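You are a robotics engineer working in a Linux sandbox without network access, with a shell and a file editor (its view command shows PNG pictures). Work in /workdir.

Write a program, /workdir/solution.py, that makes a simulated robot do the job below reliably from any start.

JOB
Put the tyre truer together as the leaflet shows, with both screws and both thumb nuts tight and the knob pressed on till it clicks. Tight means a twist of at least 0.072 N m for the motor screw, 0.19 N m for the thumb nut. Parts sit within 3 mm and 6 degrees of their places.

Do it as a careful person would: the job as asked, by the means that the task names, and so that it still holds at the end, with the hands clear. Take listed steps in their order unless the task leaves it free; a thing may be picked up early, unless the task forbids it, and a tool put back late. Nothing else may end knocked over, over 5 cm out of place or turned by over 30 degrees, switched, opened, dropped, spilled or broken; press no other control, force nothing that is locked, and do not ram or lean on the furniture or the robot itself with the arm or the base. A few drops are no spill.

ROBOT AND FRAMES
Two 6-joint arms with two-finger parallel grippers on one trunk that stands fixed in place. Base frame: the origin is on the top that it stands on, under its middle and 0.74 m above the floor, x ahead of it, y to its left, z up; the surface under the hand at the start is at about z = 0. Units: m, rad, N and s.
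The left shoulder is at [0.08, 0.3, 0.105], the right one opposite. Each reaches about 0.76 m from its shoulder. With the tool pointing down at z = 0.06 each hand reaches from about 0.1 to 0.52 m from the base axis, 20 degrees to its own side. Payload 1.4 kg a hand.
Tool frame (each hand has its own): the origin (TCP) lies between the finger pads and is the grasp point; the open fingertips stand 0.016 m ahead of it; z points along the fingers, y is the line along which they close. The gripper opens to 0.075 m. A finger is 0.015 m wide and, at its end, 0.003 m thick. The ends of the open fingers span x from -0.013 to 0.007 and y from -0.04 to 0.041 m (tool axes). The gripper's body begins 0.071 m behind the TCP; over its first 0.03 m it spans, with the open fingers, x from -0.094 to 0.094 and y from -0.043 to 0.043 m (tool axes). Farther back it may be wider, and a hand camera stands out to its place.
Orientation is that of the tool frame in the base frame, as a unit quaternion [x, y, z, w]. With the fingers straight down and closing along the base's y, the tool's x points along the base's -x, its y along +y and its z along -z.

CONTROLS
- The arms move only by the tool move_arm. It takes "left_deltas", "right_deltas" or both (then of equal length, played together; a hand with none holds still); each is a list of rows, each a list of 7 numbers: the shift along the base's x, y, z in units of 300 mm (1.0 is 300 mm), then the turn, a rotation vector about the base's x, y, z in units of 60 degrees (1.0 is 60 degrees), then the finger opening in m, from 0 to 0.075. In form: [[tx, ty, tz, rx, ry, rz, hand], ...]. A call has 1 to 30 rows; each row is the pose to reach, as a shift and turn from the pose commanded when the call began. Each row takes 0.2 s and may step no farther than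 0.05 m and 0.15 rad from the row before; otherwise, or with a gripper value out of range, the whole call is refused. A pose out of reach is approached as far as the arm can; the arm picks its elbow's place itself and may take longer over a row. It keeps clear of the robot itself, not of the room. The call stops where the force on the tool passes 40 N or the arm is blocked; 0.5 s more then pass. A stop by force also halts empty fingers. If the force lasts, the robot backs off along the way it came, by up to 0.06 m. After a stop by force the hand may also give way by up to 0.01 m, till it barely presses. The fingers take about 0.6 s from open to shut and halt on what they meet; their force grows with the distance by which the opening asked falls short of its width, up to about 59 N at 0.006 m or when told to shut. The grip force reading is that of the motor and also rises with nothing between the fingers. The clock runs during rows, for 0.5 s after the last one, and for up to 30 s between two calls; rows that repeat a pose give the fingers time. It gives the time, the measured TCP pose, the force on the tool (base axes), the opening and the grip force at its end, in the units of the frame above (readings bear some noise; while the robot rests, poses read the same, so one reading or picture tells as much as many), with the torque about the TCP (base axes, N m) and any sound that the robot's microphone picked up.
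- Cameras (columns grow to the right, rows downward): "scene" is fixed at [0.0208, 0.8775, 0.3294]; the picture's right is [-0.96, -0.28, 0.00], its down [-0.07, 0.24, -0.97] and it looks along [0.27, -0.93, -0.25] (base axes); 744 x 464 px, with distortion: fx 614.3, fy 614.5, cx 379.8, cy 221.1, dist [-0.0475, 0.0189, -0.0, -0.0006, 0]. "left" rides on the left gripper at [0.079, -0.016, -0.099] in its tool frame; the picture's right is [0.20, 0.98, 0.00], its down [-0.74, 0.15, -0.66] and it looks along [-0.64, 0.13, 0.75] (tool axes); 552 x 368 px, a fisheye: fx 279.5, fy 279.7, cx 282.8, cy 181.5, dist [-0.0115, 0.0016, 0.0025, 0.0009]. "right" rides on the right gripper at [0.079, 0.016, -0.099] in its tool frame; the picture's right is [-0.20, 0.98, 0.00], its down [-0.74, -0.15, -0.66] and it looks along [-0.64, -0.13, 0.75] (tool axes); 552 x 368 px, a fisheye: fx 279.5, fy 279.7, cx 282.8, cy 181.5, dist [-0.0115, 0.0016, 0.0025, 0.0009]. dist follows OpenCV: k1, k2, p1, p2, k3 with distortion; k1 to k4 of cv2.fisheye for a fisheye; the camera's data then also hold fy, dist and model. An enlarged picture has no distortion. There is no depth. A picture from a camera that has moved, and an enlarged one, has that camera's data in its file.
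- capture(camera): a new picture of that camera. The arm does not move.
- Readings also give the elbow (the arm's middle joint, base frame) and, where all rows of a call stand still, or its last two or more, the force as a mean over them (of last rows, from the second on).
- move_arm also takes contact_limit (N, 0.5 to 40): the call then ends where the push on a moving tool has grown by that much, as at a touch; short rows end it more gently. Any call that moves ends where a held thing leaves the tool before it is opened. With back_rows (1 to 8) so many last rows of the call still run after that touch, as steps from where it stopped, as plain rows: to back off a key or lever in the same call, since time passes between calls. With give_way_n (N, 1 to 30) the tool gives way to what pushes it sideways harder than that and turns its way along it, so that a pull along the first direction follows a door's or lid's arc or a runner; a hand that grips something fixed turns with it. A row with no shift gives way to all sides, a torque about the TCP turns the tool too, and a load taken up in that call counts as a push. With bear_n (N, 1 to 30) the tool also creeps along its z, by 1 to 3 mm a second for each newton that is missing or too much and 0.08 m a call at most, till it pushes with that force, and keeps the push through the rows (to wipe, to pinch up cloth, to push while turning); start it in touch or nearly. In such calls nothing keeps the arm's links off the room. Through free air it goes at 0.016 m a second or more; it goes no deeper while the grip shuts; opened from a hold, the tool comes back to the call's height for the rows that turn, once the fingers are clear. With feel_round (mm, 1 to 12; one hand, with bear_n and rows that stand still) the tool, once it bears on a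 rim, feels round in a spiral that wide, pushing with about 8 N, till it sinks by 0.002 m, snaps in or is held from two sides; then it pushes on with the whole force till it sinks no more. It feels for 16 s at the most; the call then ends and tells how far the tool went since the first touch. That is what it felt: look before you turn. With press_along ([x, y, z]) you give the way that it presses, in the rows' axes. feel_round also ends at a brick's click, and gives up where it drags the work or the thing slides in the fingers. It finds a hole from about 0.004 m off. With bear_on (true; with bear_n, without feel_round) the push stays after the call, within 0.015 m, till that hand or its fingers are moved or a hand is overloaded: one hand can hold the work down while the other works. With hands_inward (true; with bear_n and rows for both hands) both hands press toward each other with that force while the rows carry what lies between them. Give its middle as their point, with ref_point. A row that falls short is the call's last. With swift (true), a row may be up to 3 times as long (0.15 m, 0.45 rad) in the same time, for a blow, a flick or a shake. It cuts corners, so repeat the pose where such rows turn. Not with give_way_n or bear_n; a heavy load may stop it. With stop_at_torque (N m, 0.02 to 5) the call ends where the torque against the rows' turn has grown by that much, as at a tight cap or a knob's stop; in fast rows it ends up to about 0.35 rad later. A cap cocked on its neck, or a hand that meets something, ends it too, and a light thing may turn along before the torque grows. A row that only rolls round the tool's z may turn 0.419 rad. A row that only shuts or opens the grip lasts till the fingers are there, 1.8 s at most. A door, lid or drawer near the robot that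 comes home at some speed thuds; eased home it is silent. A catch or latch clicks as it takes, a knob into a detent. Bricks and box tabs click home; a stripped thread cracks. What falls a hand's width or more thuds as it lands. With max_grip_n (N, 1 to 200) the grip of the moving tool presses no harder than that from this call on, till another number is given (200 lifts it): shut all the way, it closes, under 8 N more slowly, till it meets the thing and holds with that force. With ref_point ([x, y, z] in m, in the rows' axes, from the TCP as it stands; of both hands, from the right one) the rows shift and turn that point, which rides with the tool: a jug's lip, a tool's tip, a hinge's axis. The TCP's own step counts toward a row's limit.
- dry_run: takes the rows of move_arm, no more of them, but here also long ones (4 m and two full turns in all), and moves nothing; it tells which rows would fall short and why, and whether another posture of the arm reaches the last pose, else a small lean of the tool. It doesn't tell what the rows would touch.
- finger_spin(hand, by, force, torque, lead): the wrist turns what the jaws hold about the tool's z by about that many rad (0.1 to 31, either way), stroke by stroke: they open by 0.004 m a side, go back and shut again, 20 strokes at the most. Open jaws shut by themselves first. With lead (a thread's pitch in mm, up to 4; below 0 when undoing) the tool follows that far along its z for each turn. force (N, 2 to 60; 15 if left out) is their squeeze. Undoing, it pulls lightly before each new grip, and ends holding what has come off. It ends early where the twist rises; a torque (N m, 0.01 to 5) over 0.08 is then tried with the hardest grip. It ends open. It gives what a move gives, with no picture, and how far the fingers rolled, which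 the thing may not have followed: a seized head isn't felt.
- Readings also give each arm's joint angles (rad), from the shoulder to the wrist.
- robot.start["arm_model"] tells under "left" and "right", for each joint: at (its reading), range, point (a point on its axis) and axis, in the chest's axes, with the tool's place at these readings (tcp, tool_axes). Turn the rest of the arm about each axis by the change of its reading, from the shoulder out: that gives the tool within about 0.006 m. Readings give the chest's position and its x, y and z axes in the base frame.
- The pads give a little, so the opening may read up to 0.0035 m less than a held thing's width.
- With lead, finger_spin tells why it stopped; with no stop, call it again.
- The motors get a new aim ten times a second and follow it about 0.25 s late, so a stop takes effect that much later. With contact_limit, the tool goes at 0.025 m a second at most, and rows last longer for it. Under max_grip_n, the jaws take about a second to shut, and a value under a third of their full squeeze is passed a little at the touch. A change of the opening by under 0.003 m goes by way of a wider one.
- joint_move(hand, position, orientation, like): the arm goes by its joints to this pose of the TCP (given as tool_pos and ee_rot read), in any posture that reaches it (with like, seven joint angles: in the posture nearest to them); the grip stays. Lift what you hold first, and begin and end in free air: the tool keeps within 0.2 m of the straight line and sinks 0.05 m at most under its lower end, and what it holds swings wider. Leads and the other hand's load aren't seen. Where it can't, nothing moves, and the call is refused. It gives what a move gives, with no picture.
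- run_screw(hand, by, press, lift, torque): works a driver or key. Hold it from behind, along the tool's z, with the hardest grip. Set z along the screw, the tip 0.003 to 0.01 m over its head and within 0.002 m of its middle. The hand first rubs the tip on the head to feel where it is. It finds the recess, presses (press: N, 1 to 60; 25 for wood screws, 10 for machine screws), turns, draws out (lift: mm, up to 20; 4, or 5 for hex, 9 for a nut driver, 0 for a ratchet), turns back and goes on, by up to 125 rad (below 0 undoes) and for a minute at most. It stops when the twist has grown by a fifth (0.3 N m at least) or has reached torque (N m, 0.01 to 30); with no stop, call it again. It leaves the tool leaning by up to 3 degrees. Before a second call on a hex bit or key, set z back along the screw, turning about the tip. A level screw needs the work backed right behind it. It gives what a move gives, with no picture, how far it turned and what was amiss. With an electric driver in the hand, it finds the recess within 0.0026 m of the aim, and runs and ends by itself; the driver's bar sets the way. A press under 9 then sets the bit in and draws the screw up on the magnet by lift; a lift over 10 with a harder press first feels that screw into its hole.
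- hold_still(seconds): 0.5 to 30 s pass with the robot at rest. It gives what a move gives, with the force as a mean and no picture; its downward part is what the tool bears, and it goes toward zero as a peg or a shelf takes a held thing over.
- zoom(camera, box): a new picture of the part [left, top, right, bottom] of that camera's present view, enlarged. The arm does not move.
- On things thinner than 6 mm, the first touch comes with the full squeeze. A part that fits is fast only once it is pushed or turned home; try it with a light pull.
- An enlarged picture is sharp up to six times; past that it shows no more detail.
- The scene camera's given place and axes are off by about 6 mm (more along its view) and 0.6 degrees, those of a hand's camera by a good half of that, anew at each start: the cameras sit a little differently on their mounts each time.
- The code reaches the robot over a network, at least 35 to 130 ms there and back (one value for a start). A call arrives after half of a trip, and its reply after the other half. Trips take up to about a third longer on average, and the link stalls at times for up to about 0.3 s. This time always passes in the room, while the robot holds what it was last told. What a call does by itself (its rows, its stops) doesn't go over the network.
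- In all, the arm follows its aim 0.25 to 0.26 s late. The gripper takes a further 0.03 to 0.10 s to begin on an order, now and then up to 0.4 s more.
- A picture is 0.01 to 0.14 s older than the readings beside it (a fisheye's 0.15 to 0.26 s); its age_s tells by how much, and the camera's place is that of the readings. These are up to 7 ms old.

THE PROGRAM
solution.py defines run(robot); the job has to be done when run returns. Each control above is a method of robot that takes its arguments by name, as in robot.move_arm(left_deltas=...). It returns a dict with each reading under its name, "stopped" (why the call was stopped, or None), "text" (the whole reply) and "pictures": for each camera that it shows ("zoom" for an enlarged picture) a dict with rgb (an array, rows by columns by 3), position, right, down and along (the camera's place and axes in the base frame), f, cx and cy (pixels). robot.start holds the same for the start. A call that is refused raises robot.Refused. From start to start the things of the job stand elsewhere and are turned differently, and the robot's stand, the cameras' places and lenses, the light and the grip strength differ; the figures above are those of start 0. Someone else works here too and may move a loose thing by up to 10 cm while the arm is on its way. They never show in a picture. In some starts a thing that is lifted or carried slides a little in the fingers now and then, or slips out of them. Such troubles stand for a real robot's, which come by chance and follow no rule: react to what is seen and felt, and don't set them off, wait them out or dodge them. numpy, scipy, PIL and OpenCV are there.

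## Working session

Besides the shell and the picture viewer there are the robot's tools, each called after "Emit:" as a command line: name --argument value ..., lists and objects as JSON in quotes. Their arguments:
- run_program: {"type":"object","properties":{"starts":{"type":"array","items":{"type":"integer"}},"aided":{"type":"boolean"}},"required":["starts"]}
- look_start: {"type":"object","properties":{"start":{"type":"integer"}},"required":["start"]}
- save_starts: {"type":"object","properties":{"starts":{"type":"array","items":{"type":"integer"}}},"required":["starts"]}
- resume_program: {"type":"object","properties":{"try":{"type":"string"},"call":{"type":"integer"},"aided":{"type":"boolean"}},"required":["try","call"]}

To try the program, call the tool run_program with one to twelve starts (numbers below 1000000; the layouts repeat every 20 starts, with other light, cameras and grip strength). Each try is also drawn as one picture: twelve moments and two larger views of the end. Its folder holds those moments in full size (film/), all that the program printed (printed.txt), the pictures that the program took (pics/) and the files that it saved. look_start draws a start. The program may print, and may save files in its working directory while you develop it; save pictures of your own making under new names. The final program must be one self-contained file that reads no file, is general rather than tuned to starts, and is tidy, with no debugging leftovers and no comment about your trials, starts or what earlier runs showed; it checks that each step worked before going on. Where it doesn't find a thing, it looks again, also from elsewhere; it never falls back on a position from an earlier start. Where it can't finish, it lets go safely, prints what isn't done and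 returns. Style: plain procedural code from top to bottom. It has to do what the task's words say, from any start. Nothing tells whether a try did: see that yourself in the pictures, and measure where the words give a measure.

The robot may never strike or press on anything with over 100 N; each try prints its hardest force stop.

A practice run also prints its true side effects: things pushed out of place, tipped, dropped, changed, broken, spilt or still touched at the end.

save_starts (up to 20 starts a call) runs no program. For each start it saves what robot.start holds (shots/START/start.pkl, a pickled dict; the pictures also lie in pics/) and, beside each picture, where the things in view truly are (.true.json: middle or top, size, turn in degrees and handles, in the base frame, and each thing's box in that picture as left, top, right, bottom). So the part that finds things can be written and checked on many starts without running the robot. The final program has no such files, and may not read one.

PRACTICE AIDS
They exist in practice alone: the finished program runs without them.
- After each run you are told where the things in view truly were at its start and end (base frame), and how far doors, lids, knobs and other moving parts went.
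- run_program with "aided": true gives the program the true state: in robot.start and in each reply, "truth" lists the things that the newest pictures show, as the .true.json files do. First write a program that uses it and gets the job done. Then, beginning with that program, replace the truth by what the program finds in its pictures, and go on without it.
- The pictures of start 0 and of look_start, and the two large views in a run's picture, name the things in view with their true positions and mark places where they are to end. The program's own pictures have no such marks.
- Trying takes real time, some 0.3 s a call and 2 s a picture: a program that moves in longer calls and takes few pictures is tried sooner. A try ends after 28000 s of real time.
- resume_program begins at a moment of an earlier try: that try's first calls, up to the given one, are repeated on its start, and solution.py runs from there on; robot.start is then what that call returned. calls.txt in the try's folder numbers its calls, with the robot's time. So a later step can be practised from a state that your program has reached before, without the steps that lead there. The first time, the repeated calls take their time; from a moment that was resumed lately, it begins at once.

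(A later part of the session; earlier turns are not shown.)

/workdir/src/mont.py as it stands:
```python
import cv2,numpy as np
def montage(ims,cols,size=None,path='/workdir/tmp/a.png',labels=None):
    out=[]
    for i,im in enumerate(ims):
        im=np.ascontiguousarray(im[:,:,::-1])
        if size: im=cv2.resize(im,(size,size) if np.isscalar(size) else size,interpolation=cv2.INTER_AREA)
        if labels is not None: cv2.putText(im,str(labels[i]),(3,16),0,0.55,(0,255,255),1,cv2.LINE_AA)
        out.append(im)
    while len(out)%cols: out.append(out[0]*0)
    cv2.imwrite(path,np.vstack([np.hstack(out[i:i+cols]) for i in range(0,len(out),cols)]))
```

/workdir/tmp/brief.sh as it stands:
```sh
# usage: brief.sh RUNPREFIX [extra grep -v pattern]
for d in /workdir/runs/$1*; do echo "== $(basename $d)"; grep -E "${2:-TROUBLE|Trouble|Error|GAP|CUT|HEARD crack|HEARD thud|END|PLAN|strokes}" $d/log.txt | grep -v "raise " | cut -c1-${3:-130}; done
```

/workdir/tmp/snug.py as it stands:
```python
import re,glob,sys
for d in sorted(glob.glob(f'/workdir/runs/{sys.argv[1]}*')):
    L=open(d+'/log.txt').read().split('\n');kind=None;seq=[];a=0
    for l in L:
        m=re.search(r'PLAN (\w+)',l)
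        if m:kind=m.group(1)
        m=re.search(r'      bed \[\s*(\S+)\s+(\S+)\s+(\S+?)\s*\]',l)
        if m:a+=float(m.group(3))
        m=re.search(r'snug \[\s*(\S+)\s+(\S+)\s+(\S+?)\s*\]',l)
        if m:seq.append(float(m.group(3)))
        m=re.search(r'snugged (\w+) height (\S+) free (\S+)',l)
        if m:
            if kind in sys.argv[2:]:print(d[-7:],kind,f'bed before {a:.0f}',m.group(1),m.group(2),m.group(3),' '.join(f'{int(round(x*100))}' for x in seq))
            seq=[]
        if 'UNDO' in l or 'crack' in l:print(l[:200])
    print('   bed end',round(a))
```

```bash
cd /workdir; sh tmp/brief.sh 041 "TROUBLE|Error|GAP|END|HEARD (crack|thud)|meet the|slid|CUT [^s]|CUT stopped.*(force|block)" 150; cat runs/041_start*/printed.txt | head -20
```

```text
== 041_start61
2609 END t 1439.8 cpu 77.25
== 041_start62
273 GAP 0.0 [434.22 178.18 154.41]
273 TROUBLE the motor slipped in the fingers
2012 GAP 0.0 [275.04  48.95 130.99]
2012 TROUBLE the nut slipped in the fingers
2909 END t 1718.5 cpu 113.81
== 041_start68
2896 END t 1620.8 cpu 88.45
== 041_start69
177 TROUBLE the knob is not where it was
2795 END t 1570.5 cpu 97.68
== 041_start70
350       slid? [  0.47   0.42  10.91 -11.26 -13.89   3.65] 0.22 0.79
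1625       slid? [  4.02  -0.07  -1.06   3.96 274.69  -1.6 ] 0.57 0.56
1634       slid? [  2.39   0.    -0.52  -0.22 158.82  -0.04] 0.58 0.56
2581 GAP 0.0 [ 407.42 -276.16  140.6 ]
2581 TROUBLE the block slipped in the fingers
2736 END t 1567.0 cpu 87.92
== 041_start71
1575       slid? [  6.62  -0.1   -0.88  -1.8  393.84  -3.71] 0.5 0.59
1608       slid? [  5.     0.06  -2.69  -6.34 354.72  -5.71] 0.55 0.57
2654 END t 1440.0 cpu 78.02
== 041_start72
2509 END t 1386.0 cpu 76.01
== 041_start73
228 TROUBLE the motor is not where it was
2707 END t 1557.8 cpu 96.47
== 041_start80
2642 END t 1511.4 cpu 77.14
== 041_start83
1144 TROUBLE the screw is not where it was
2928 END t 1756.9 cpu 105.97
== 041_start84
1742       slid? [  -4.6    -0.04   -0.44    4.65 -285.41   -1.8 ] 0.55 0.53
2674 END t 1424.3 cpu 76.09
== 041_start97
2214 TROUBLE the bed is not where it was
2307 CUT None {'right hand out of reach, approached as far as the arm can': 'row 1 (row 1: joint 4 at its end (1 is at the shoulder); short by 0.006 m
3241 END t 1887.1 cpu 111.16
```

```bash
cd /workdir; python tmp/snug.py 041 nut screw | cut -c1-160
```

```text
start61 screw bed before 6 True 0.09 0.07 26 29 19
start61 screw bed before 12 True -0.05 0.07 24 26 23
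start61 nut bed before 18 True 0.16 0.04 36 23 28 25 28 32 29 27 40
start61 nut bed before 9 True 0.18 0.06 19 25 27 22 27 24 29 32 30 36 54
   bed end 8
start62 screw bed before 3 True 0.04 0.05 9 28 19 20
start62 screw bed before 4 True -0.17 0.08 16 23 28 30
start62 nut bed before 7 True 0.15 0.05 17 31 26 30 31 33 43 35
start62 nut bed before -3 True -0.03 0.07 15 22 22 26 27 30 33 34 43 37 54
   bed end -35
start68 screw bed before -33 False 0.92 0.06 4 4 9 10 8 -3 8 6 10 10 9 6 9 9 5 9 12 4 9 4 6 6 5
start68 screw bed before -38 True 0.01 0.06 18 19 24 26
start68 screw bed before -22 True -0.15 0.04 13 30 22
start68 nut bed before -17 True 0.59 0.06 25 27 22 29 37 28 32 34 36 37
start68 nut bed before -42 True 0.17 0.05 25 24 20 25 27 28 29 28 23 22 19 33 33 35 40 50
   bed end -40
start69 screw bed before 8 True 0.03 0.05 42
start69 screw bed before 18 True -0.12 0.07 18 16 28 24
start69 nut bed before 19 True 0.57 0.06 14 12 9 15 29 28 25 38 30 19 33 32 37 43
start69 nut bed before 12 True 0.6 0.06 -2 3 16 24 35 28 35 39 33 46
   bed end 13
start70 screw bed before 12 True 0.07 0.05 30 36
start70 screw bed before 8 True 0.11 0.05 31 31
start70 nut bed before 12 False 1.34 0.06 8 10 9 11 9 8 5 7 6 6 5 5 11 6 7 9 7 6 8 10 6 8 10 9 5 6 3 7 5
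start70 nut bed before 12 False 1.15 0.06 -1 4 3 3 7 3 11 4 8 8 10 5 3 7 11 7 6 10 2 4 6 7 4 7 3 0 10 8 5
start70 nut bed before 13 True -0.02 0.06 17 29 28 25 46 32 40 34
start70 nut bed before 6 True 0.3 0.06 10 21 21 37 37 33 34 35
   bed end 7
start71 screw bed before 9 True 0.08 0.05 4 18 9 12 7 14 16 13 19 12 19 19 23
start71 screw bed before 12 True -0.23 0.04 18 22 26
start71 nut bed before 12 True 0.78 0.06 4 19 21 7 10 16 21 24 24 26 29 28 25 31 33 42 42
start71 nut bed before 3 True 0.27 0.06 27 27 23 25 32 31 34 36 36 42
   bed end -3
start72 screw bed before 4 True 0.09 0.05 26 22 22
start72 screw bed before 10 True -0.12 0.05 15 31 32
start72 nut bed before 6 True 0.37 0.06 26 24 22 14 25 23 27 31 33 38 33 41
start72 nut bed before -28 True 0.46 0.06 22 28 35 30 29 35 38 40
   bed end -30
start73 screw bed before 2 True 0.2 0.06 24 31
start73 screw bed before 10 True -0.1 0.04 21 24 25
start73 nut bed before 7 True 0.5 0.06 17 22 24 26 30 41 32 42 41
start73 nut bed before -2 False 0.67 0.06 5 4 14 1 4 7 10 7 4 2 5 9 7 5 8 9 7 12 7 5 10 11 10 7 14 10 13 20 19
start73 nut bed before -3 True 0.67 0.06 13 17 20 24 26 33 31 26 30 26 45 36
   bed end -13
start80 screw bed before 3 True 0.37 0.05 15 23 21 31
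start80 screw bed before 0 True 0.18 0.04 15 21 21 24
start80 nut bed before 5 True 0.31 0.07 14 19 27 22 30 29 25 42 36 29 42
start80 nut bed before -1 False 1.31 0.05 4 8 6 4 10 8 4 11 4 4 5 8 1 8 9 3 5 8 3 7 5 7 5 6 9 6 7 10 5
start80 nut bed before -1 True -0.11 0.05 14 30 22 21 35 30 30 35 35 42
   bed end -18
start83 screw bed before 4 True 0.12 0.05 21 11 15 20 21 25
start83 screw bed before 20 True -0.09 0.05 21 18 22 29
start83 nut bed before 13 False 1.37 0.06 12 7 13 5 11 5 11 5 6 9 12 4 8 7 6 11 7 10 7 13 9 8 7 -1 6 9 8 12 12
start83 nut bed before 15 True -0.22 0.06 21 35 32 30 35 32 32 34
start83 nut bed before 9 True 0.44 0.06 5 11 19 17 32 23 35 30 31 47 38
   bed end 8
start84 screw bed before 3 True -0.06 0.05 20 17 24 21
start84 screw bed before 9 True -0.16 0.06 13 22 28 27
start84 nut bed before 7 True 0.72 0.05 17 19 23 17 32 38 28 28 44 34
start84 nut bed before 3 True 0.61 0.05 21 29 22 34 30 30 32 45
   bed end 4
start97 screw bed before -6 False 1.0 0.06 10 7 11 7 7 9 12 10 8 8 9 7 11 10 9 6 11 9 8 6 11 9 9
start97 screw bed before -9 True 0.21 0.06 20 24 16 24
start97 screw bed before 12 False -0.36 0.06 7 6 11 7 6 5 10 8 0 8 8 7 6 2 0 10 8 -1 6 11 13 8 8 6 4 9 8
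start97 screw bed before 15 False -0.23 0.06 7 4 6 8 7 11 7 6 6 7 9 5 6 6 8 5 6 4 5 7 8 4 3 6 8 10 10
start97 screw bed before 14 False -0.28 0.06 7 5 7 8 1 6 10 6 2 8 10 6 8 5 6 6 2 8 0 5 12 4 8 9 6 5 1
start97 screw bed before 15 False -0.29 0.06 9 7 7 7 6 10 3 8 6 11 7 7 0 6 8 16 33 8 11 7 3 8 9 5 5 9 6
start97 screw bed before 20 False -0.33 0.06 7 6 7 5 4 5 2 4 4 9 -4 6 4 6 6 21 32 9 6 7 9 -2 6 5 6 6 9
start97 screw bed before 15 True -0.29 0.06 8 3 8 13 9 7 9 4 4 8 4 4 9 9 4 27 42
start97 nut bed before 18 True 0.05 0.07 16 23 24 28 28 44 40 34 37
start97 nut bed before 5 True -0.08 0.05 12 20 26 30 26 40 27 41 43
   bed end 4
```

```bash
cd /workdir; grep -n CHECKPOINT runs/041_start97/log.txt; awk '/CHECKPOINT step3/{f=1} /CHECKPOINT step4/{f=0} f' runs/041_start97/log.txt | grep -vE " snug \[|   bed |travel" | cut -c1-190 | tail -75
```

```text
44:180 CHECKPOINT survey call 59 t 88.2 pic 22 cpu 20.34
73:273 CHECKPOINT step1 call 96 t 124.1 pic 31 cpu 23.2
100:375 CHECKPOINT step2 call 133 t 166.6 pic 39 cpu 26.03
258:1147 CHECKPOINT step3 call 346 t 517.0 pic 64 cpu 40.1
557:2171 CHECKPOINT step4 call 734 t 1075.6 pic 94 cpu 55.58
635:2400 CHECKPOINT step5 call 848 t 1245.0 pic 130 cpu 80.45
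669:2485 CHECKPOINT step6 call 896 t 1299.9 pic 142 cpu 84.54
759:2827 CHECKPOINT step7 call 1009 t 1543.3 pic 163 cpu 94.11
871:3172 CHECKPOINT step8 call 1148 t 1828.6 pic 190 cpu 106.51
902:3237 CHECKPOINT step9 call 1191 t 1879.5 pic 200 cpu 111.11
1421   stroke 6 height 2.62 twist [-0.1  -0.06  0.  ] F [-3.1 -2.   0.5] gap 7.7 55.9 t 657.0
1433     over seat [0.11 0.   2.36 0.   0.   0.  ] 0.95
1433     start [-1.81 -0.6  -2.73 -6.45 16.87  0.61] lead [-4.42  2.04 -2.29] F [2.7 1.3 3.2] lag [ -8.42  -3.53 -12.32  -3.52  -1.15   2.18]
1442     start [-2.23 -0.36 -2.48 -4.85 15.95 -1.95] lead [-4.42  1.86 -2.29] F [4.3 1.4 3.3] lag [ -8.31  -2.09 -15.02  -0.44  -1.77   3.23]
1448     start [-2.09  0.48 -1.93 -4.91 19.68  1.72] lead [-4.42  2.11 -2.29] F [4.4 2.7 3.1] lag [-8.58 -6.   -5.16 -9.45 -5.06  1.54]
1462   stroke 7 height 2.36 twist [ 0.02 -0.06  0.07] F [-1.3 -2.   0.7] gap 7.4 55.6 t 676.1
1475     over seat [0.08 0.03 2.08 0.   0.   0.  ] 0.96
1475     start [-1.88 -0.18 -2.48 -7.   18.23 -0.28] lead [-4.42  2.01 -2.29] F [2.9 1.4 3. ] lag [-9.3  -7.02 -5.3  -8.76 -0.61  6.89]
1483     start [-1.64  0.06 -2.5  -2.22 16.07 -2.16] lead [-4.42  2.04 -2.29] F [1.3 1.4 2.4] lag [ -8.63  -2.09 -14.81   1.1   -2.39   5.23]
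1489     start [-1.76  0.35 -2.31 -0.36 17.53 -0.23] lead [-4.42  2.22 -2.29] F [3.8 1.7 3.1] lag [ -7.61  -4.29 -10.25  -2.43  -6.35   3.68]
1505   stroke 8 height 2.08 twist [-0.12 -0.14  0.06] F [0.4 1.6 2. ] gap 7.4 55.7 t 698.1
1518     over seat [ 0.11  0.02  1.66  0.    0.   -0.  ] 0.95
1518     start [-2.07  0.68 -1.62 -6.02 16.58  6.04] lead [-4.42  2.56 -2.29] F [3.6 1.1 3. ] lag [ -9.85 -10.03   3.14 -13.47  -3.31   0.15]
1533   stroke 9 height 1.66 twist [-0.06 -0.07  0.06] F [-2.4 -1.8  0.7] gap 7.7 56.2 t 713.7
1544     over seat [ 0.12 -0.08  1.27  0.    0.   -0.  ] 0.96
1544     start [-1.85 -0.54 -3.74 -8.62 16.57 -1.15] lead [-4.42  2.28 -2.29] F [2.8 1.8 4. ] lag [-9.86 -8.35 -6.61 -6.27  1.12  3.61]
1550     start [ -1.43  -0.55  -3.91 -10.05  19.39  -0.45] lead [-4.42  2.01 -2.29] F [5.8 3.9 4.9] lag [ -9.29 -14.62   1.72 -13.04   0.18   1.71]
1556     start [-1.59 -0.59 -3.49 -9.02 18.95  2.29] lead [-4.42  1.71 -2.29] F [ 0.7 -0.2  2. ] lag [-8.93 -9.21 -6.08 -6.88 -1.03  0.24]
1577   stroke 10 height 1.27 twist [-0.06 -0.09  0.05] F [-6.5 -4.   0.1] gap 7.4 56.2 t 737.2
1592     over seat [ 0.09 -0.01  1.07  0.   -0.    0.  ] 0.98
1592     start [-1.96 -0.05 -2.82 -7.15 15.86  4.69] lead [-4.42  1.69 -2.29] F [3.1 2.8 3.9] lag [ -9.89  -3.22 -13.54  -3.14   0.34  -2.63]
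1599     start [-2.1   0.8  -3.06 -6.13 17.5  -7.39] lead [-4.42  2.09 -2.29] F [3.1 1.3 3. ] lag [-10.31  -5.82 -10.46  -1.36  -0.18   7.11]
1605     start [-1.89  0.88 -2.57 -5.11 17.6   2.11] lead [-4.42  2.53 -2.29] F [2.3 0.9 2.7] lag [-10.24  -5.9   -8.57  -3.81  -2.1    2.31]
1625   stroke 11 height 1.07 twist [ 0.   -0.14  0.04] F [ 0.2 -0.8  1.4] gap 7.4 56.3 t 760.4
1638     over seat [ 0.13 -0.05  0.74  0.   -0.   -0.  ] 0.97
1638     start [-2.1   0.42 -2.79 -5.74 15.96  0.34] lead [-4.42  2.74 -2.29] F [4.3 2.5 4.3] lag [-11.02  -7.18  -6.44  -3.95  -0.17   4.86]
1645     start [-2.04  0.43 -2.66 -5.03 17.26 -0.66] lead [-4.42  2.96 -2.29] F [4.6 2.3 3.2] lag [-10.42 -11.04   0.66  -7.96  -2.22   5.12]
1653     start [-1.87  0.48 -2.81 -1.5  13.33  0.69] lead [-4.42  3.19 -2.29] F [3.6 1.1 2.4] lag [-10.76  -2.16 -15.31   5.38  -1.97   3.39]
1673   stroke 12 height 0.74 twist [0.04 0.07 0.06] F [ 0.3 -0.3  2.4] gap 7.4 55.9 t 783.5
1687     over seat [ 0.14 -0.12  0.45  0.   -0.   -0.  ] 0.98
1687     start [-1.84 -0.57 -3.81 -2.67 17.38  0.5 ] lead [-4.42  2.91 -2.29] F [4.7 3.7 3.6] lag [ -8.77  -4.6  -14.85   2.28  -4.76   3.58]
1695     start [-1.98 -0.7  -3.91 -6.63 22.04 -1.42] lead [-4.42  2.56 -2.29] F [1.9 1.7 3.2] lag [ -8.57 -13.74   1.07 -10.68  -3.2    3.69]
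1702     start [-1.84 -0.53 -3.71 -4.84 18.8   1.61] lead [-4.42  2.3  -2.29] F [5.6 3.6 4.1] lag [-8.19 -9.9  -5.63 -6.1  -3.88 -0.28]
1723   stroke 13 height 0.45 twist [-0.06 -0.17  0.07] F [0.6 1.  2.8] gap 7.4 56.6 t 806.8
1736     over seat [ 0.23 -0.04  0.03  0.    0.   -0.  ] 0.98
1736     start [-1.95 -0.42 -3.43 -5.15 17.9   1.03] lead [-4.42  2.09 -2.29] F [-1.9 -1.9  2.5] lag [ -8.39  -4.15 -14.68  -0.21  -2.49   2.06]
1744     start [-1.64  0.08 -3.68 -7.68 21.04 -4.52] lead [-4.42  2.12 -2.29] F [3.3 2.6 3.2] lag [-8.74 -9.4  -7.03 -4.72 -1.97  3.72]
1751     start [-1.82  0.37 -2.96 -5.15 16.22  1.64] lead [-4.42  2.31 -2.29] F [4.9 4.4 3.7] lag [ -9.2   -4.48 -12.92   0.77  -1.24   2.3 ]
1774   stroke 14 height 0.03 twist [-0.02 -0.06  0.11] F [2.  0.  2.9] gap 7.7 55.8 t 831.0
1786     over seat [ 0.19 -0.05 -0.34  0.    0.    0.  ] 0.98
1786     start [-1.87 -0.68 -4.1  -7.64 22.52 -0.76] lead [-4.42  1.97 -2.29] F [2.2 0.9 3.4] lag [ -7.47 -15.35   2.69 -13.07  -2.83   0.82]
1793     start [-1.95 -0.17 -3.98 -8.59 23.47 -1.74] lead [-4.42  1.88 -2.29] F [3.2 1.3 3. ] lag [ -8.23 -15.22   3.24 -13.63  -2.9    2.45]
1800     start [-2.03  0.44 -3.08 -4.18 19.8   1.55] lead [-4.42  2.1  -2.29] F [4.1 2.8 2.8] lag [-8.15 -7.22 -7.48 -5.19 -4.59  0.85]
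1811 CUT stopped in row 5 (right hand): the torque grew by the amount asked; the commanded pose is now the measured one {} aim [ 0.61  0.84 -0.61 -0.19 -0.22 -1.47] read [ 0.65  0.83 -0.61 -
1811   stroke 15 height -0.34 twist [ 0.16 -0.06 -0.1 ] F [2.1 1.8 1.6] gap 7.4 55.7 t 849.1
1820     over seat [ 0.21 -0.05 -0.36  0.    0.    0.  ] 0.98
1820     start [ -1.88  -1.87  -4.38  -6.25  23.07 -12.61] lead [-4.42  1.34 -2.29] F [3.6 2.4 3.1] lag [ -4.7   -5.   -17.47   1.01  -3.86  10.94]
1828     start [ -1.65  -1.81  -4.23  -9.11  27.16 -11.44] lead [-4.42  1.34 -2.29] F [4.3 2.1 2.7] lag [ -3.69 -12.75  -3.07 -11.93  -4.06  11.19]
1835     start [-1.98 -1.28 -4.21 -4.62 23.04 -9.94] lead [-4.42  1.34 -2.29] F [2.4 2.3 2.7] lag [ -4.02  -6.81 -13.34  -1.95  -5.77   9.11]
1878   snugged False height -0.36 free 0.06
1890     over seat [ 0.05 -0.08 -0.23  0.   -0.    0.  ] 0.98
1890     start [-1.99 -0.56 -4.16 -8.59 23.23 -2.86] lead [-4.42  1.34 -2.29] F [3.6 3.2 2.8] lag [ -5.76 -12.78  -2.29 -10.29  -2.69   7.78]
1897     start [-2.09 -0.2  -4.1  -2.97 19.17 -6.98] lead [-4.42  1.34 -2.29] F [3.3 2.3 3.3] lag [ -5.97  -2.34 -20.83   5.33  -5.08   8.73]
1904     start [-2.17 -0.02 -4.02 -1.48 20.34 -6.64] lead [-4.42  1.34 -2.29] F [3.4 1.3 3.4] lag [ -5.62  -3.9  -17.51   2.97  -7.     8.37]
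1941   snugged False height -0.23 free 0.06
1951     over seat [ 0.24 -0.05 -0.28  0.    0.    0.  ] 0.98
1951     start [ -1.88  -1.89  -5.34  -7.41  25.27 -10.19] lead [-4.42  1.34 -2.29] F [-0.9 -1.2  0.5] lag [ -2.02  -5.19 -19.84   0.53  -5.42   7.17]
1956     start [ -2.01  -1.45  -4.39  -4.15  26.46 -11.19] lead [-4.42  1.34 -2.29] F [3.7 2.6 2.5] lag [ -3.01  -4.29 -18.04  -0.6   -7.83   9.  ]
1962     start [-2.08 -1.   -4.16 -0.35 26.7  -9.01] lead [-4.42  1.34 -2.29] F [3.2 1.7 2.9] lag [ -2.17  -6.37 -12.39  -3.49 -12.25   8.29]
2001   snugged False height -0.28 free 0.06
2013     over seat [ 0.17 -0.09 -0.29  0.    0.   -0.  ] 0.98
2013     start [-1.72 -1.26 -5.44 -1.89 20.18 -8.68] lead [-4.42  1.34 -2.29] F [9.6 5.9 1.6] lag [ -2.6    0.73 -30.89  11.61  -7.06   8.85]
2020     start [-2.21 -1.1  -4.27  0.17 21.89 -4.37] lead [-4.42  1.34 -2.29] F [3.9 2.1 1.8] lag [ -2.78   1.75 -29.28   9.95  -9.71   3.76]
2027     start [-2.4  -0.31 -4.15 -1.06 22.47 -2.74] lead [-4.42  1.34 -2.29] F [4.8 1.7 1.5] lag [ -3.88  -2.3  -20.98   3.78  -9.2    1.93]
2061   snugged False height -0.29 free 0.06
2070     over seat [ 0.16  0.01 -0.33  0.    0.    0.  ] 0.99
2070     start [-1.5  -0.57 -5.64 -4.36 20.37  0.15] lead [-4.42  1.34 -2.29] F [1.3 1.7 1.8] lag [ -5.35  -1.85 -27.72   9.58  -4.66   6.08]
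2076     start [-1.82 -0.11 -5.44 -3.43 24.09 -9.82] lead [-4.42  1.34 -2.29] F [3.6 1.7 1.7] lag [ -3.8   -8.51 -14.41   1.32  -8.61   8.62]
2082     start [-1.85  0.24 -5.73  3.34 21.3  -7.09] lead [-4.42  1.46 -2.29] F [3.1 2.2 2.1] lag [ -3.87  -0.99 -29.44  14.49 -10.51   5.89]
2115   snugged False height -0.33 free 0.06
2125     over seat [ 0.06 -0.05 -0.29  0.    0.    0.  ] 0.98
2125     start [ -1.56  -1.89  -6.15  -2.26  18.61 -18.66] lead [-4.42  1.34 -2.29] F [3.  1.5 1.5] lag [ -2.51  -0.96 -31.97  16.05  -4.78  10.36]
2131     start [-1.73 -1.15 -5.9  -1.31 20.89 -9.25] lead [-4.42  1.34 -2.29] F [4.5 2.3 2. ] lag [ -2.22  -1.12 -30.34  12.98  -7.53   5.37]
2137     start [ -1.33  -0.67  -6.78   1.36  18.44 -10.43] lead [-4.42  1.34 -2.29] F [2.5 0.7 1.6] lag [ -2.58  -3.09 -29.58  16.01  -7.63   8.66]
2160   snugged True height -0.29 free 0.06
```

```bash
cd /workdir; awk '/CHECKPOINT step3/{f=1} /CHECKPOINT step4/{f=0} f' runs/041_start97/log.txt | grep -E "strokes|line up|come|start" | head -14 | cut -c1-170;  awk '/CHECKPOINT step3/{f=1} /CHECKPOINT step4/{f=0} f' runs/041_start97/log.txt | grep -E " snug \[" | sed -n '1,8p;82,100p;135,160p' | cut -c1-120; awk '/CHECKPOINT step4/{f=1} /CHECKPOINT step6/{f=0} f' runs/041_start97/log.txt | grep -vE "found|travel .* z 0.1[5-8]" | cut -c1-150 | head -50; cd tmp; python show.py 041_start97 '[75,85,88,90,93,95]'
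```

```text
1163     line up [-1.34  3.06 -1.62 -7.74  8.72  7.47]
1196     line up [-1.    3.26 -0.34  0.58  4.36  4.85]
1201     line up [-0.7   1.14 -0.88  1.09  3.29  4.54]
1206     line up [-0.65 -0.1  -0.91 -0.81  7.39  0.51]
1230 strokes right 157.5 lean 0.18 yaw 104.53
1245     line up [-1.88  4.48  1.18 -0.8  -0.43  9.79]
1249     line up [-0.38  0.04 -0.93 -0.68 -0.49  0.95]
1257     start [-1.45 -0.49 -1.88 -3.64  4.63 -6.74] lead [-2.64  3.6  -0.73] F [1.1 0.9 1. ] lag [-9.75 -3.14 -1.19  0.57  4.55  6.67]
1285     start [-1.95  0.67 -0.16 -0.54 10.69  3.2 ] lead [-3.62  3.93 -0.81] F [2.7 0.9 1. ] lag [-10.36  -8.21  12.15 -13.97  -0.64   5.96]
1315     start [-1.81 -0.62 -1.44 -5.14 12.12 -4.07] lead [-4.42  3.62 -1.53] F [2.9 1.5 1.5] lag [ -9.77  -7.21   5.47 -12.33   2.2    6.23]
1342     start [-1.62 -1.04 -1.98 -3.65 15.18  3.78] lead [-4.42  3.1  -2.29] F [3.7 2.7 2.6] lag [-9.02 -1.44 -8.69 -5.4  -1.37  3.96]
1369     start [-1.61 -0.9  -2.66 -8.78 20.79 -0.5 ] lead [-4.42  2.65 -2.29] F [ 1.1 -0.5  2.1] lag [ -8.18 -11.04   4.11 -15.48  -1.8    2.64]
1376     start [-1.59 -0.45 -2.42 -4.13 17.4   1.43] lead [-4.42  2.42 -2.29] F [0.1 0.5 1. ] lag [ -9.19  -2.85 -11.95  -2.44  -1.56   1.88]
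1382     start [-2.04 -0.34 -1.98 -2.2  15.71 -1.87] lead [-4.42  2.26 -2.29] F [2.2 1.5 2.5] lag [ -8.66  -2.79 -10.32  -4.71  -3.59   1.83]
1845       snug [-0.03  0.06  0.07] F [5.  2.8 3.9] gap 0.0 lag -14.22
1847       snug [0.01 0.1  0.06] F [3.1 2.4 3.4] gap 0.0 lag -14.53
1848       snug [-0.05  0.07  0.11] F [9.2 5.8 6. ] gap 0.0 lag -11.1
1849       snug [-0.07  0.08  0.07] F [7.  5.2 3.6] gap 0.0 lag -13.41
1851       snug [-0.09  0.02  0.06] F [7.  4.7 3.9] gap 0.0 lag -12.36
1852       snug [0.02 0.14 0.05] F [10.1  5.7  4.5] gap 0.0 lag -22.58
1853       snug [-0.06  0.07  0.1 ] F [6.5 4.  3.9] gap 0.0 lag -19.0
1854       snug [-0.09  0.03  0.08] F [1.1 0.8 1.4] gap 0.0 lag -18.59
2035       snug [-0.01  0.04  0.09] F [5.9 4.2 3.5] gap 0.0 lag -12.36
2036       snug [-0.01  0.1   0.07] F [8.1 6.6 2.5] gap 0.0 lag -14.22
2037       snug [-0.03  0.09  0.07] F [1.7 1.  2.1] gap 0.0 lag -15.23
2038       snug [0.06 0.04 0.07] F [-10.1  -7.9  -1.3] gap 0.0 lag -13.81
2039       snug [-0.03 -0.01  0.06] F [ 1.1 -0.5  0.3] gap 0.0 lag -18.81
2040       snug [-0.05  0.06  0.1 ] F [4.  3.6 3.1] gap 0.0 lag -10.52
2041       snug [-0.03  0.06  0.03] F [0.6 0.7 1.7] gap 0.0 lag -19.05
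2041       snug [-0.03  0.01  0.08] F [0.9 0.3 0.5] gap 0.0 lag -14.53
2042       snug [ 0.04 -0.07  0.06] F [-9.9 -7.6 -3.1] gap 0.0 lag -14.49
2043       snug [-0.07  0.06  0.11] F [8.  5.5 1.4] gap 0.0 lag -18.94
2043       snug [-0.12  0.06  0.07] F [6.2 6.3 1.8] gap 0.0 lag -18.08
2044       snug [ 0.06 -0.04  0.07] F [-8.3 -5.9 -1.8] gap 0.0 lag -18.76
2045       snug [-0.07  0.03  0.  ] F [6.8 6.3 1.3] gap 0.0 lag -14.2
2046       snug [0.03 0.05 0.06] F [ 1.3  1.4 -0.5] gap 0.0 lag -15.8
2047       snug [ 0.15 -0.01  0.08] F [-8.9 -6.7 -2.2] gap 0.0 lag -18.6
2049       snug [0.24 0.02 0.16] F [-4.3 -2.8  0.1] gap 0.0 lag -31.02
2050       snug [0.47 0.27 0.33] F [5.  2.  2.1] gap 0.0 lag -50.4
2051       snug [0.07 0.01 0.08] F [5.2 4.9 0.4] gap 0.0 lag -19.0
2052       snug [ 0.12 -0.03  0.11] F [-9.1 -5.6 -2.1] gap 0.0 lag -18.06
2115       snug [ 0.11 -0.01  0.09] F [-4.1 -2.4 -1.1] gap 0.0 lag -22.55
2145       snug [-0.01  0.07  0.08] F [0.6 0.4 1.4] gap 0.0 lag -11.8
2146       snug [-0.05  0.06  0.03] F [-1.8 -2.7  0.3] gap 0.0 lag -15.43
2147       snug [-0.04  0.08  0.08] F [4.2 2.4 2.4] gap 0.0 lag -17.8
2148       snug [0.04 0.01 0.13] F [-6.8 -5.6 -1.4] gap 0.0 lag -17.55
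2149       snug [0.08 0.03 0.09] F [-7.8 -6.2 -0.5] gap 0.0 lag -18.16
2150       snug [ 0.03 -0.02  0.07] F [-3.4 -2.5 -0.1] gap 0.0 lag -18.5
2151       snug [ 0.09 -0.01  0.09] F [-9.1 -7.4 -2.9] gap 0.0 lag -16.83
2152       snug [-0.1   0.08  0.04] F [7.5 6.  2.2] gap 0.0 lag -16.57
2153       snug [-0.02  0.08  0.04] F [4.6 3.6 1.2] gap 0.0 lag -14.84
2154       snug [ 0.11 -0.08  0.08] F [-10.4  -7.   -2.4] gap 0.0 lag -17.73
2154       snug [0.05 0.02 0.04] F [-3.  -1.4 -0.7] gap 0.0 lag -20.61
2155       snug [ 0.03 -0.03  0.04] F [-6.1 -5.5 -2.5] gap 0.0 lag -16.73
2155       snug [0.05 0.04 0.09] F [0.8 1.2 0.4] gap 0.0 lag -21.17
2156       snug [ 0.05 -0.05  0.09] F [-5.5 -3.2 -1.3] gap 0.0 lag -18.52
2157       snug [ 0.09 -0.07  0.04] F [-6.2 -2.9 -0.8] gap 0.0 lag -23.74
2159       snug [0.37 0.07 0.27] F [ 2.3  2.  -0.4] gap 0.0 lag -29.94
2160       snug [0.7  0.18 0.42] F [1.7 0.1 0.7] gap 0.0 lag -53.27
2171 CHECKPOINT step4 call 734 t 1075.6 pic 94 cpu 55.58
2171 PLAN spindle right 0 stage False t 1075.6
2179   travel right z 0.09 to [ 411.74 -278.68   62.49] t 1083.3
2183     look spindle [ 0.25  2.63  0.22 -0.51 -4.73  6.74] 0.53 True
2186     line up [ 0.56  1.   -7.8  -0.26  9.27 -6.47]
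2192     look spindle [ 0.51  1.02 -0.59 -0.81 -6.94 -7.23] 0.69 True
2192     at grasp [ 0.38  1.22 -1.12 -2.45 -5.12 -5.31]
2197     look spindle [ 0.05  0.02  0.04 -0.02 -0.14  0.68] 0.7 True
2197     at grasp [ 0.67  0.61 -0.05 -1.34  1.71  7.01]
2199   gripped spindle 5.0 55.5
2202       in hand [  0.07  -0.03   0.23 -10.07  -0.77  -8.24] 0.67
2208   travel right z 0.14 to [366.42  20.56 116.14] t 1101.6
2211       in hand [-0.07 -0.03 -0.    1.47  0.37 -0.75] 0.71
2211 bed share 0.17
2214 TROUBLE the bed is not where it was
2219   travel right z 0.13 to [ 266.22 -368.47   53.62] t 1108.2
2222       in hand [-0.04 -0.07  0.01  2.75  0.79 -1.34] 0.77
2227     line up [  0.37  -0.66  -5.67  -0.14  -0.88 -14.41]
2232     set down [ 0.29  0.15  0.18 -0.42  2.98 -1.58] [-0.3  0.1  2.2]
2236   travel right z 0.08 to [ 250.  -389.7  170. ] t 1119.0
2307 CUT None {'right hand out of reach, approached as far as the arm can': 'row 1 (row 1: joint 4 at its end (1 is at the shoulder); short by 0.006 m
2328 PLAN spindle right 0 stage False t 1189.8
2334   travel right z 0.07 to [ 269.37 -374.84   58.46] t 1206.8
2339     look spindle [ 0.14  0.03 -0.33  0.98 -1.69 -0.02] 0.7 True
2341     line up [-1.54  0.97 -1.73  4.48  0.46  0.34]
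2346     look spindle [-0.06 -0.13  0.26 -0.01  0.01  0.86] 0.74 True
2346     at grasp [-1.31 -1.25 -0.09  6.03  1.89 -0.74]
2351     look spindle [-0.2   0.28 -0.09  0.3  -0.52 -0.84] 0.72 True
2351     at grasp [ 0.2   0.58 -0.02  1.08  0.85  1.06]
2353   gripped spindle 5.0 56.1
2356       in hand [ -0.15  -0.11   0.15  -8.28   1.58 -10.05] 0.68
2360   travel right z 0.13 to [359.54   6.6  115.73] t 1224.0
2363       in hand [ 0.03 -0.02  0.05  1.01  2.11 -2.05] 0.75
2364       bed [ 0.03 -0.05  2.25] 0.79
2368     line up [-0.3  -0.23  1.88  6.61 -7.26 -2.7 ]
2374     line up [ 1.16  0.34 -0.65  1.88  0.7   1.26]
2377     line up [-0.43 -0.87 -1.51 -3.69  6.29  3.33]
2380       in hand [ 0.02 -0.05  0.08  2.03  3.26 -3.92] 0.65
2380       bed [-0.14 -0.08 -1.53] 0.78
2385       in hand [ 0.03 -0.06  0.07  2.21  2.89 -3.07] 0.69
2385       bed [ 0.27 -0.02  0.03] 0.8
2385     try 0 [-0.24 -0.44 -5.91 -1.12  0.29  4.87] F [0.8 0.9 0.5]
2390       in hand [ 0.01 -0.07  0.09  3.47  3.94 -3.5 ] 0.66
2390       bed [-0.17  0.12 -0.12] 0.79
2390     pushed 0.0 0.32 F [0.5 1.1 1.2]
2394   travel right z 0.1 to [358.65   6.3   91.28] t 1243.4
2399       bed [-0.08  0.02  0.54] 0.76
2399     over seat [ 0.02 -0.06  0.29  3.26 10.3   1.73] 0.7
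2400 CHECKPOINT step5 call 848 t 1245.0 pic 130 cpu 80.45
2400 PLAN clamp left 17 stage False t 1245.0
/workdir/runs/041_start97/pics.pkl 200
```

View /workdir/tmp/a.png

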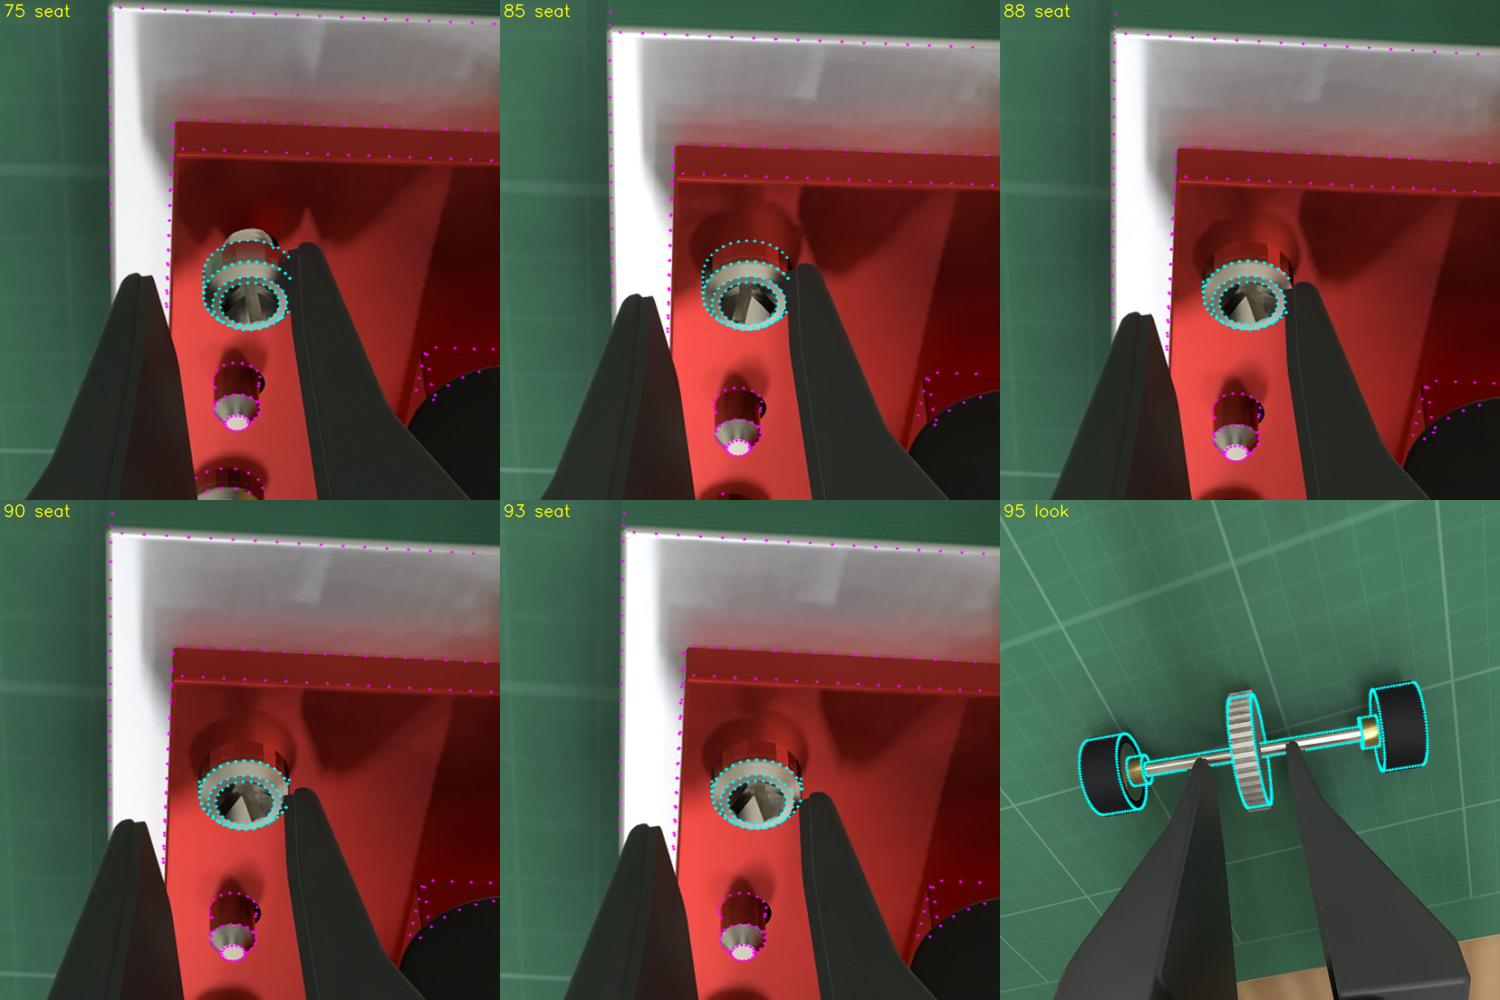

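```bash
cd /workdir; cat > tmp/st.py <<'E'
import sys,glob,re,numpy as np
np.set_printoptions(precision=1,suppress=True,linewidth=200)
def vec(s): return np.array([float(x) for x in s.split()])
for run in sys.argv[2:]:
  for f in sorted(glob.glob(f'/workdir/runs/{run}_*/log.txt')):
    cur=None;step=0;out=[]
    for l in open(f):
        m=re.search(r'CHECKPOINT step(\d)',l)
        if m: step=int(m.group(1))
        m=re.search(r'strokes (\w+) ([\d.]+) lean ([\d.]+) yaw ([-\d.]+)',l)
        if m: cur=dict(step=step+1,head=m.groups(),err=[],n=0,gap=[],sg=[],lead=[]);out.append(cur)
        if cur is None: continue
        m=re.search(r'start \[([^\]]*)\] lead \[([^\]]*)\]',l)
        if m: cur['err'].append(vec(m.group(1)));cur['lead'].append(vec(m.group(2)))
        m=re.search(r'stroke \d+ .* gap ([\d.]+)',l)
        if m: cur['n']+=1;cur['gap'].append(float(m.group(1)))
        m=re.search(r'snug \[.* gap ([-\d.]+)',l)
        if m: cur['sg'].append(float(m.group(1)))
    for c in out:
        if str(c['step']) in sys.argv[1] and c['err']:
            E=np.array(c['err'])
            print(f.split('/')[-2][:3]+f.split('start')[-1][:2],c['step'],c['head'][0][0],*c['head'][1:],'n',c['n'],len(E),'err',E[-6:].mean(0)[:5],'dlead',(c['lead'][-1]-c['lead'][0]),'gap',min(c['gap']),'snug',min(c['sg'] or [-1]),c['sg'][-1:])
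E
python tmp/st.py 4 040 041; python tmp/st.py 3 040 041
```

```text
04054 4 l 195.0 0.1 67.46 n 12 13 err [ 0.2  0.1 -0.5 -1.3  0.7] dlead [ 2.   1.9 -2.1] gap 7.3 snug 7.3 [7.3]
04055 4 r 180.0 0.1 97.92 n 13 14 err [-1.  -0.  -0.7 -5.  13.5] dlead [-2.3  0.3 -2.1] gap 7.3 snug 7.3 [7.3]
04056 4 r 187.5 0.1 97.84 n 12 13 err [-1.   0.2 -0.8 -0.3  9.9] dlead [-2.3  0.5 -0.6] gap 7.3 snug 7.3 [7.3]
04058 4 r 180.0 0.1 97.53 n 13 16 err [-0.8  0.1 -0.7 -5.7 12. ] dlead [-2.3 -0.5 -2.7] gap 7.4 snug 7.4 [7.7]
04059 4 l 195.0 0.1 67.98 n 12 14 err [ 0.1  0.1 -0.5 -3.2  0.3] dlead [ 1.2  0.4 -0.3] gap 7.4 snug 7.0 [7.0]
04060 4 l 150.0 0.26 37.39 n 15 22 err [ 0.2 -0.3 -1.3  1.1 -0.6] dlead [-0.7 -0.1 -2.7] gap 7.3 snug 7.3 [7.6]
04063 4 r 180.0 0.1 97.9 n 13 15 err [-1.   0.2 -0.7 -3.6  9. ] dlead [-2.3 -0.6 -1.8] gap 7.5 snug 7.2 [7.2]
04064 4 r 195.0 0.1 97.88 n 12 13 err [-1.  -0.1 -0.7 -0.8  2.4] dlead [-2.4 -0.4 -1.1] gap 7.3 snug 7.3 [7.3]
04065 4 l 195.0 0.1 74.86 n 12 13 err [ 0.1  0.  -0.6 -0.9  1.6] dlead [ 0.8  0.7 -0.1] gap 7.4 snug 7.0 [7.4]
04066 4 r 180.0 0.1 97.51 n 13 14 err [-1.  -0.  -0.6 -2.9 10. ] dlead [-2.6 -0.5 -2. ] gap 7.5 snug 7.5 [7.5]
04077 4 r 172.5 0.1 95.62 n 13 15 err [-1.1  0.6 -0.7 -3.  16.8] dlead [-2.3  1.3 -2.8] gap 7.4 snug 7.3 [7.3]
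04087 4 r 172.5 0.1 94.79 n 14 16 err [-1.1 -0.  -0.6 -1.6 12.9] dlead [-2.1 -0.5 -3.6] gap 7.3 snug 7.3 [7.3]
04161 4 r 187.5 0.1 97.81 n 12 13 err [-0.9 -0.3 -0.8 -1.   9.1] dlead [-2.5 -1.  -2.2] gap 7.6 snug 7.3 [7.3]
04162 4 r 180.0 0.1 97.43 n 13 14 err [-1.1 -0.1 -0.6 -0.8  8.8] dlead [-2.3 -1.1 -2.5] gap 7.4 snug 7.3 [7.4]
04168 4 r 135.0 0.26 102.69 n 17 35 err [-1.5 -0.2 -1.4 -4.5 15.8] dlead [-2.2 -2.1 -2. ] gap 7.3 snug 7.3 [7.3]
04169 4 r 187.5 0.1 98.06 n 12 13 err [-0.9 -0.4 -0.4 -0.7  8.8] dlead [-2.4 -1.5 -0.6] gap 7.4 snug 7.2 [7.4]
04170 4 l 195.0 0.1 68.26 n 12 14 err [ 0.2 -0.1 -0.4 -1.5  0.3] dlead [ 1.5  0.3 -1.8] gap 7.6 snug 7.4 [7.4]
04171 4 l 195.0 0.1 75.43 n 12 15 err [ 0.4  0.3 -0.6 -5.7 -0.6] dlead [ 2.7  1.9 -1.6] gap 7.3 snug 7.3 [7.3]
04172 4 r 180.0 0.1 97.63 n 13 15 err [-1.3  0.1 -0.6 -4.6 13.4] dlead [-2.1 -0.  -0.9] gap 7.4 snug 7.4 [7.4]
04173 4 r 187.5 0.1 97.37 n 12 14 err [-0.9  0.1 -1.3 -1.2  9.4] dlead [-2.3  0.5 -2.2] gap 7.4 snug 7.4 [7.6]
04180 4 l 150.0 0.26 37.56 n 15 24 err [-0.4 -0.6 -1.2  7.1  3.4] dlead [-1.3 -1.  -1.9] gap 7.0 snug 7.7 [7.7]
04183 4 r 180.0 0.1 97.73 n 13 15 err [-1.1  0.3 -0.7 -4.5 11.9] dlead [-2.5 -1.2 -2.1] gap 7.3 snug 7.3 [7.3]
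04184 4 r 195.0 0.1 97.63 n 12 13 err [-1.   0.  -0.8 -0.8  4.7] dlead [-2.4 -0.2 -1.4] gap 7.4 snug 7.4 [7.4]
04197 4 r 157.5 0.18 104.53 n 15 51 err [-1.6 -0.7 -5.9 -1.1 20.6] dlead [-1.8 -2.3 -1.6] gap 7.4 snug 0.0 [0.0]
04054 3 r 165.0 0.1 89.99 n 13 15 err [-0.6  0.1 -1.1 -0.8  9.3] dlead [-2.1  0.3 -2.8] gap 7.3 snug 7.3 [7.3]
04055 3 r 172.5 0.1 90.1 n 13 15 err [-0.4 -0.3 -0.9 -1.   5.4] dlead [-2.  -1.  -1.5] gap 7.3 snug 7.3 [7.3]
04056 3 r 172.5 0.1 89.93 n 13 14 err [-0.5 -0.2 -0.9  1.7  4.7] dlead [-2.4 -0.2 -0.3] gap 7.6 snug 7.3 [7.3]
04058 3 r 165.0 0.1 90.14 n 14 15 err [-0.5  0.  -0.7 -1.6 12.3] dlead [-2.3 -0.8 -2.8] gap 7.4 snug 7.4 [7.4]
04059 3 r 157.5 0.1 90.06 n 15 17 err [-0.5  0.1 -0.9 -5.  10.3] dlead [-2.1 -0.4 -2.2] gap 7.4 snug 7.4 [7.4]
04060 3 l 180.0 0.1 82.53 n 13 16 err [ 0.1 -0.1 -0.7 -4.6  0.2] dlead [-0.2 -0.7 -1. ] gap 7.3 snug 7.1 [7.1]
04063 3 r 172.5 0.1 90.28 n 13 18 err [-0.3 -0.2 -1.2 -0.4  6.7] dlead [-1.6 -0.9 -1.1] gap 7.5 snug 7.2 [7.2]
04064 3 r 180.0 0.1 90.11 n 13 15 err [-0.5 -0.2 -0.7 -1.6  8.5] dlead [-2.1 -0.3 -1.3] gap 7.3 snug 7.3 [7.3]
04065 3 l 172.5 0.1 74.84 n 13 14 err [-0.2  0.2 -0.8 -2.2  0.8] dlead [ 1.1  1.9 -1. ] gap 7.4 snug 7.4 [7.4]
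04066 3 r 172.5 0.1 90.02 n 13 16 err [-0.4 -0.2 -0.8 -2.1  7.5] dlead [-2.3 -1.1 -1.1] gap 7.1 snug 7.5 [7.5]
04077 3 l 135.0 0.18 30.02 n 16 28 err [ 0.1  0.3 -1.2  5.4  4.3] dlead [ 2.   2.2 -3.8] gap 7.6 snug 7.3 [7.4]
04087 3 l 135.0 0.18 30.19 n 17 23 err [ 0.3  1.7 -0.7  3.3  0.9] dlead [ 2.8  2.4 -0.5] gap 7.3 snug 7.3 [7.3]
04161 3 r 172.5 0.1 89.73 n 13 15 err [-0.5 -0.3 -0.5  0.4  2.9] dlead [-2.4 -0.6 -2.3] gap 7.6 snug 7.3 [7.3]
04162 3 r 120.0 0.18 90.05 n 19 23 err [-0.5 -0.3 -1.6 -4.1 12.8] dlead [-2.1 -2.  -1.9] gap 7.3 snug 7.3 [7.4]
04168 3 l 135.0 0.18 30.01 n 16 27 err [ 0.4  0.5 -1.   0.9 -0.5] dlead [ 2.1  2.8 -2. ] gap 7.3 snug 7.3 [7.3]
04169 3 r 172.5 0.1 90.09 n 13 14 err [-0.4 -0.  -0.6  2.4  2.6] dlead [-1.9  0.1 -0. ] gap 7.4 snug 7.4 [7.4]
04170 3 r 157.5 0.1 90.08 n 15 16 err [-0.7  0.3 -1.1 -1.7  6.1] dlead [-2.2  0.6 -2. ] gap 7.4 snug 7.4 [7.4]
04171 3 l 180.0 0.1 82.53 n 13 16 err [-0.4 -0.1 -1.1 -1.9  1.6] dlead [ 0.2  0.4 -2.4] gap 7.6 snug 7.3 [7.3]
04172 3 r 165.0 0.1 89.95 n 14 16 err [-0.6 -0.  -0.8 -3.4  9.5] dlead [-2.4 -1.2 -1.7] gap 7.4 snug 7.4 [7.4]
04173 3 r 172.5 0.1 89.77 n 13 14 err [-0.4  0.  -0.7  2.7  1.1] dlead [-2.1  0.6 -1.4] gap 7.4 snug 7.6 [7.6]
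04180 3 l 180.0 0.1 82.46 n 13 14 err [-0.3  0.  -0.6 -3.1  0.9] dlead [-0.1 -0.   0.1] gap 7.7 snug 7.4 [7.4]
04183 3 r 172.5 0.1 89.74 n 13 15 err [-0.5 -0.2 -0.6 -0.5  5.9] dlead [-2.  -1.7 -3. ] gap 7.3 snug 7.3 [7.6]
04184 3 r 180.0 0.1 90.07 n 13 14 err [-0.6 -0.2 -1.1 -0.5 11.6] dlead [-1.9 -0.2 -2.2] gap 7.4 snug 7.4 [7.4]
04197 3 l 135.0 0.18 30.0 n 16 29 err [ 0.7  1.2 -0.6  0.9  0.8] dlead [ 2.6  2.1 -1.6] gap 7.4 snug 7.4 [7.4]
```

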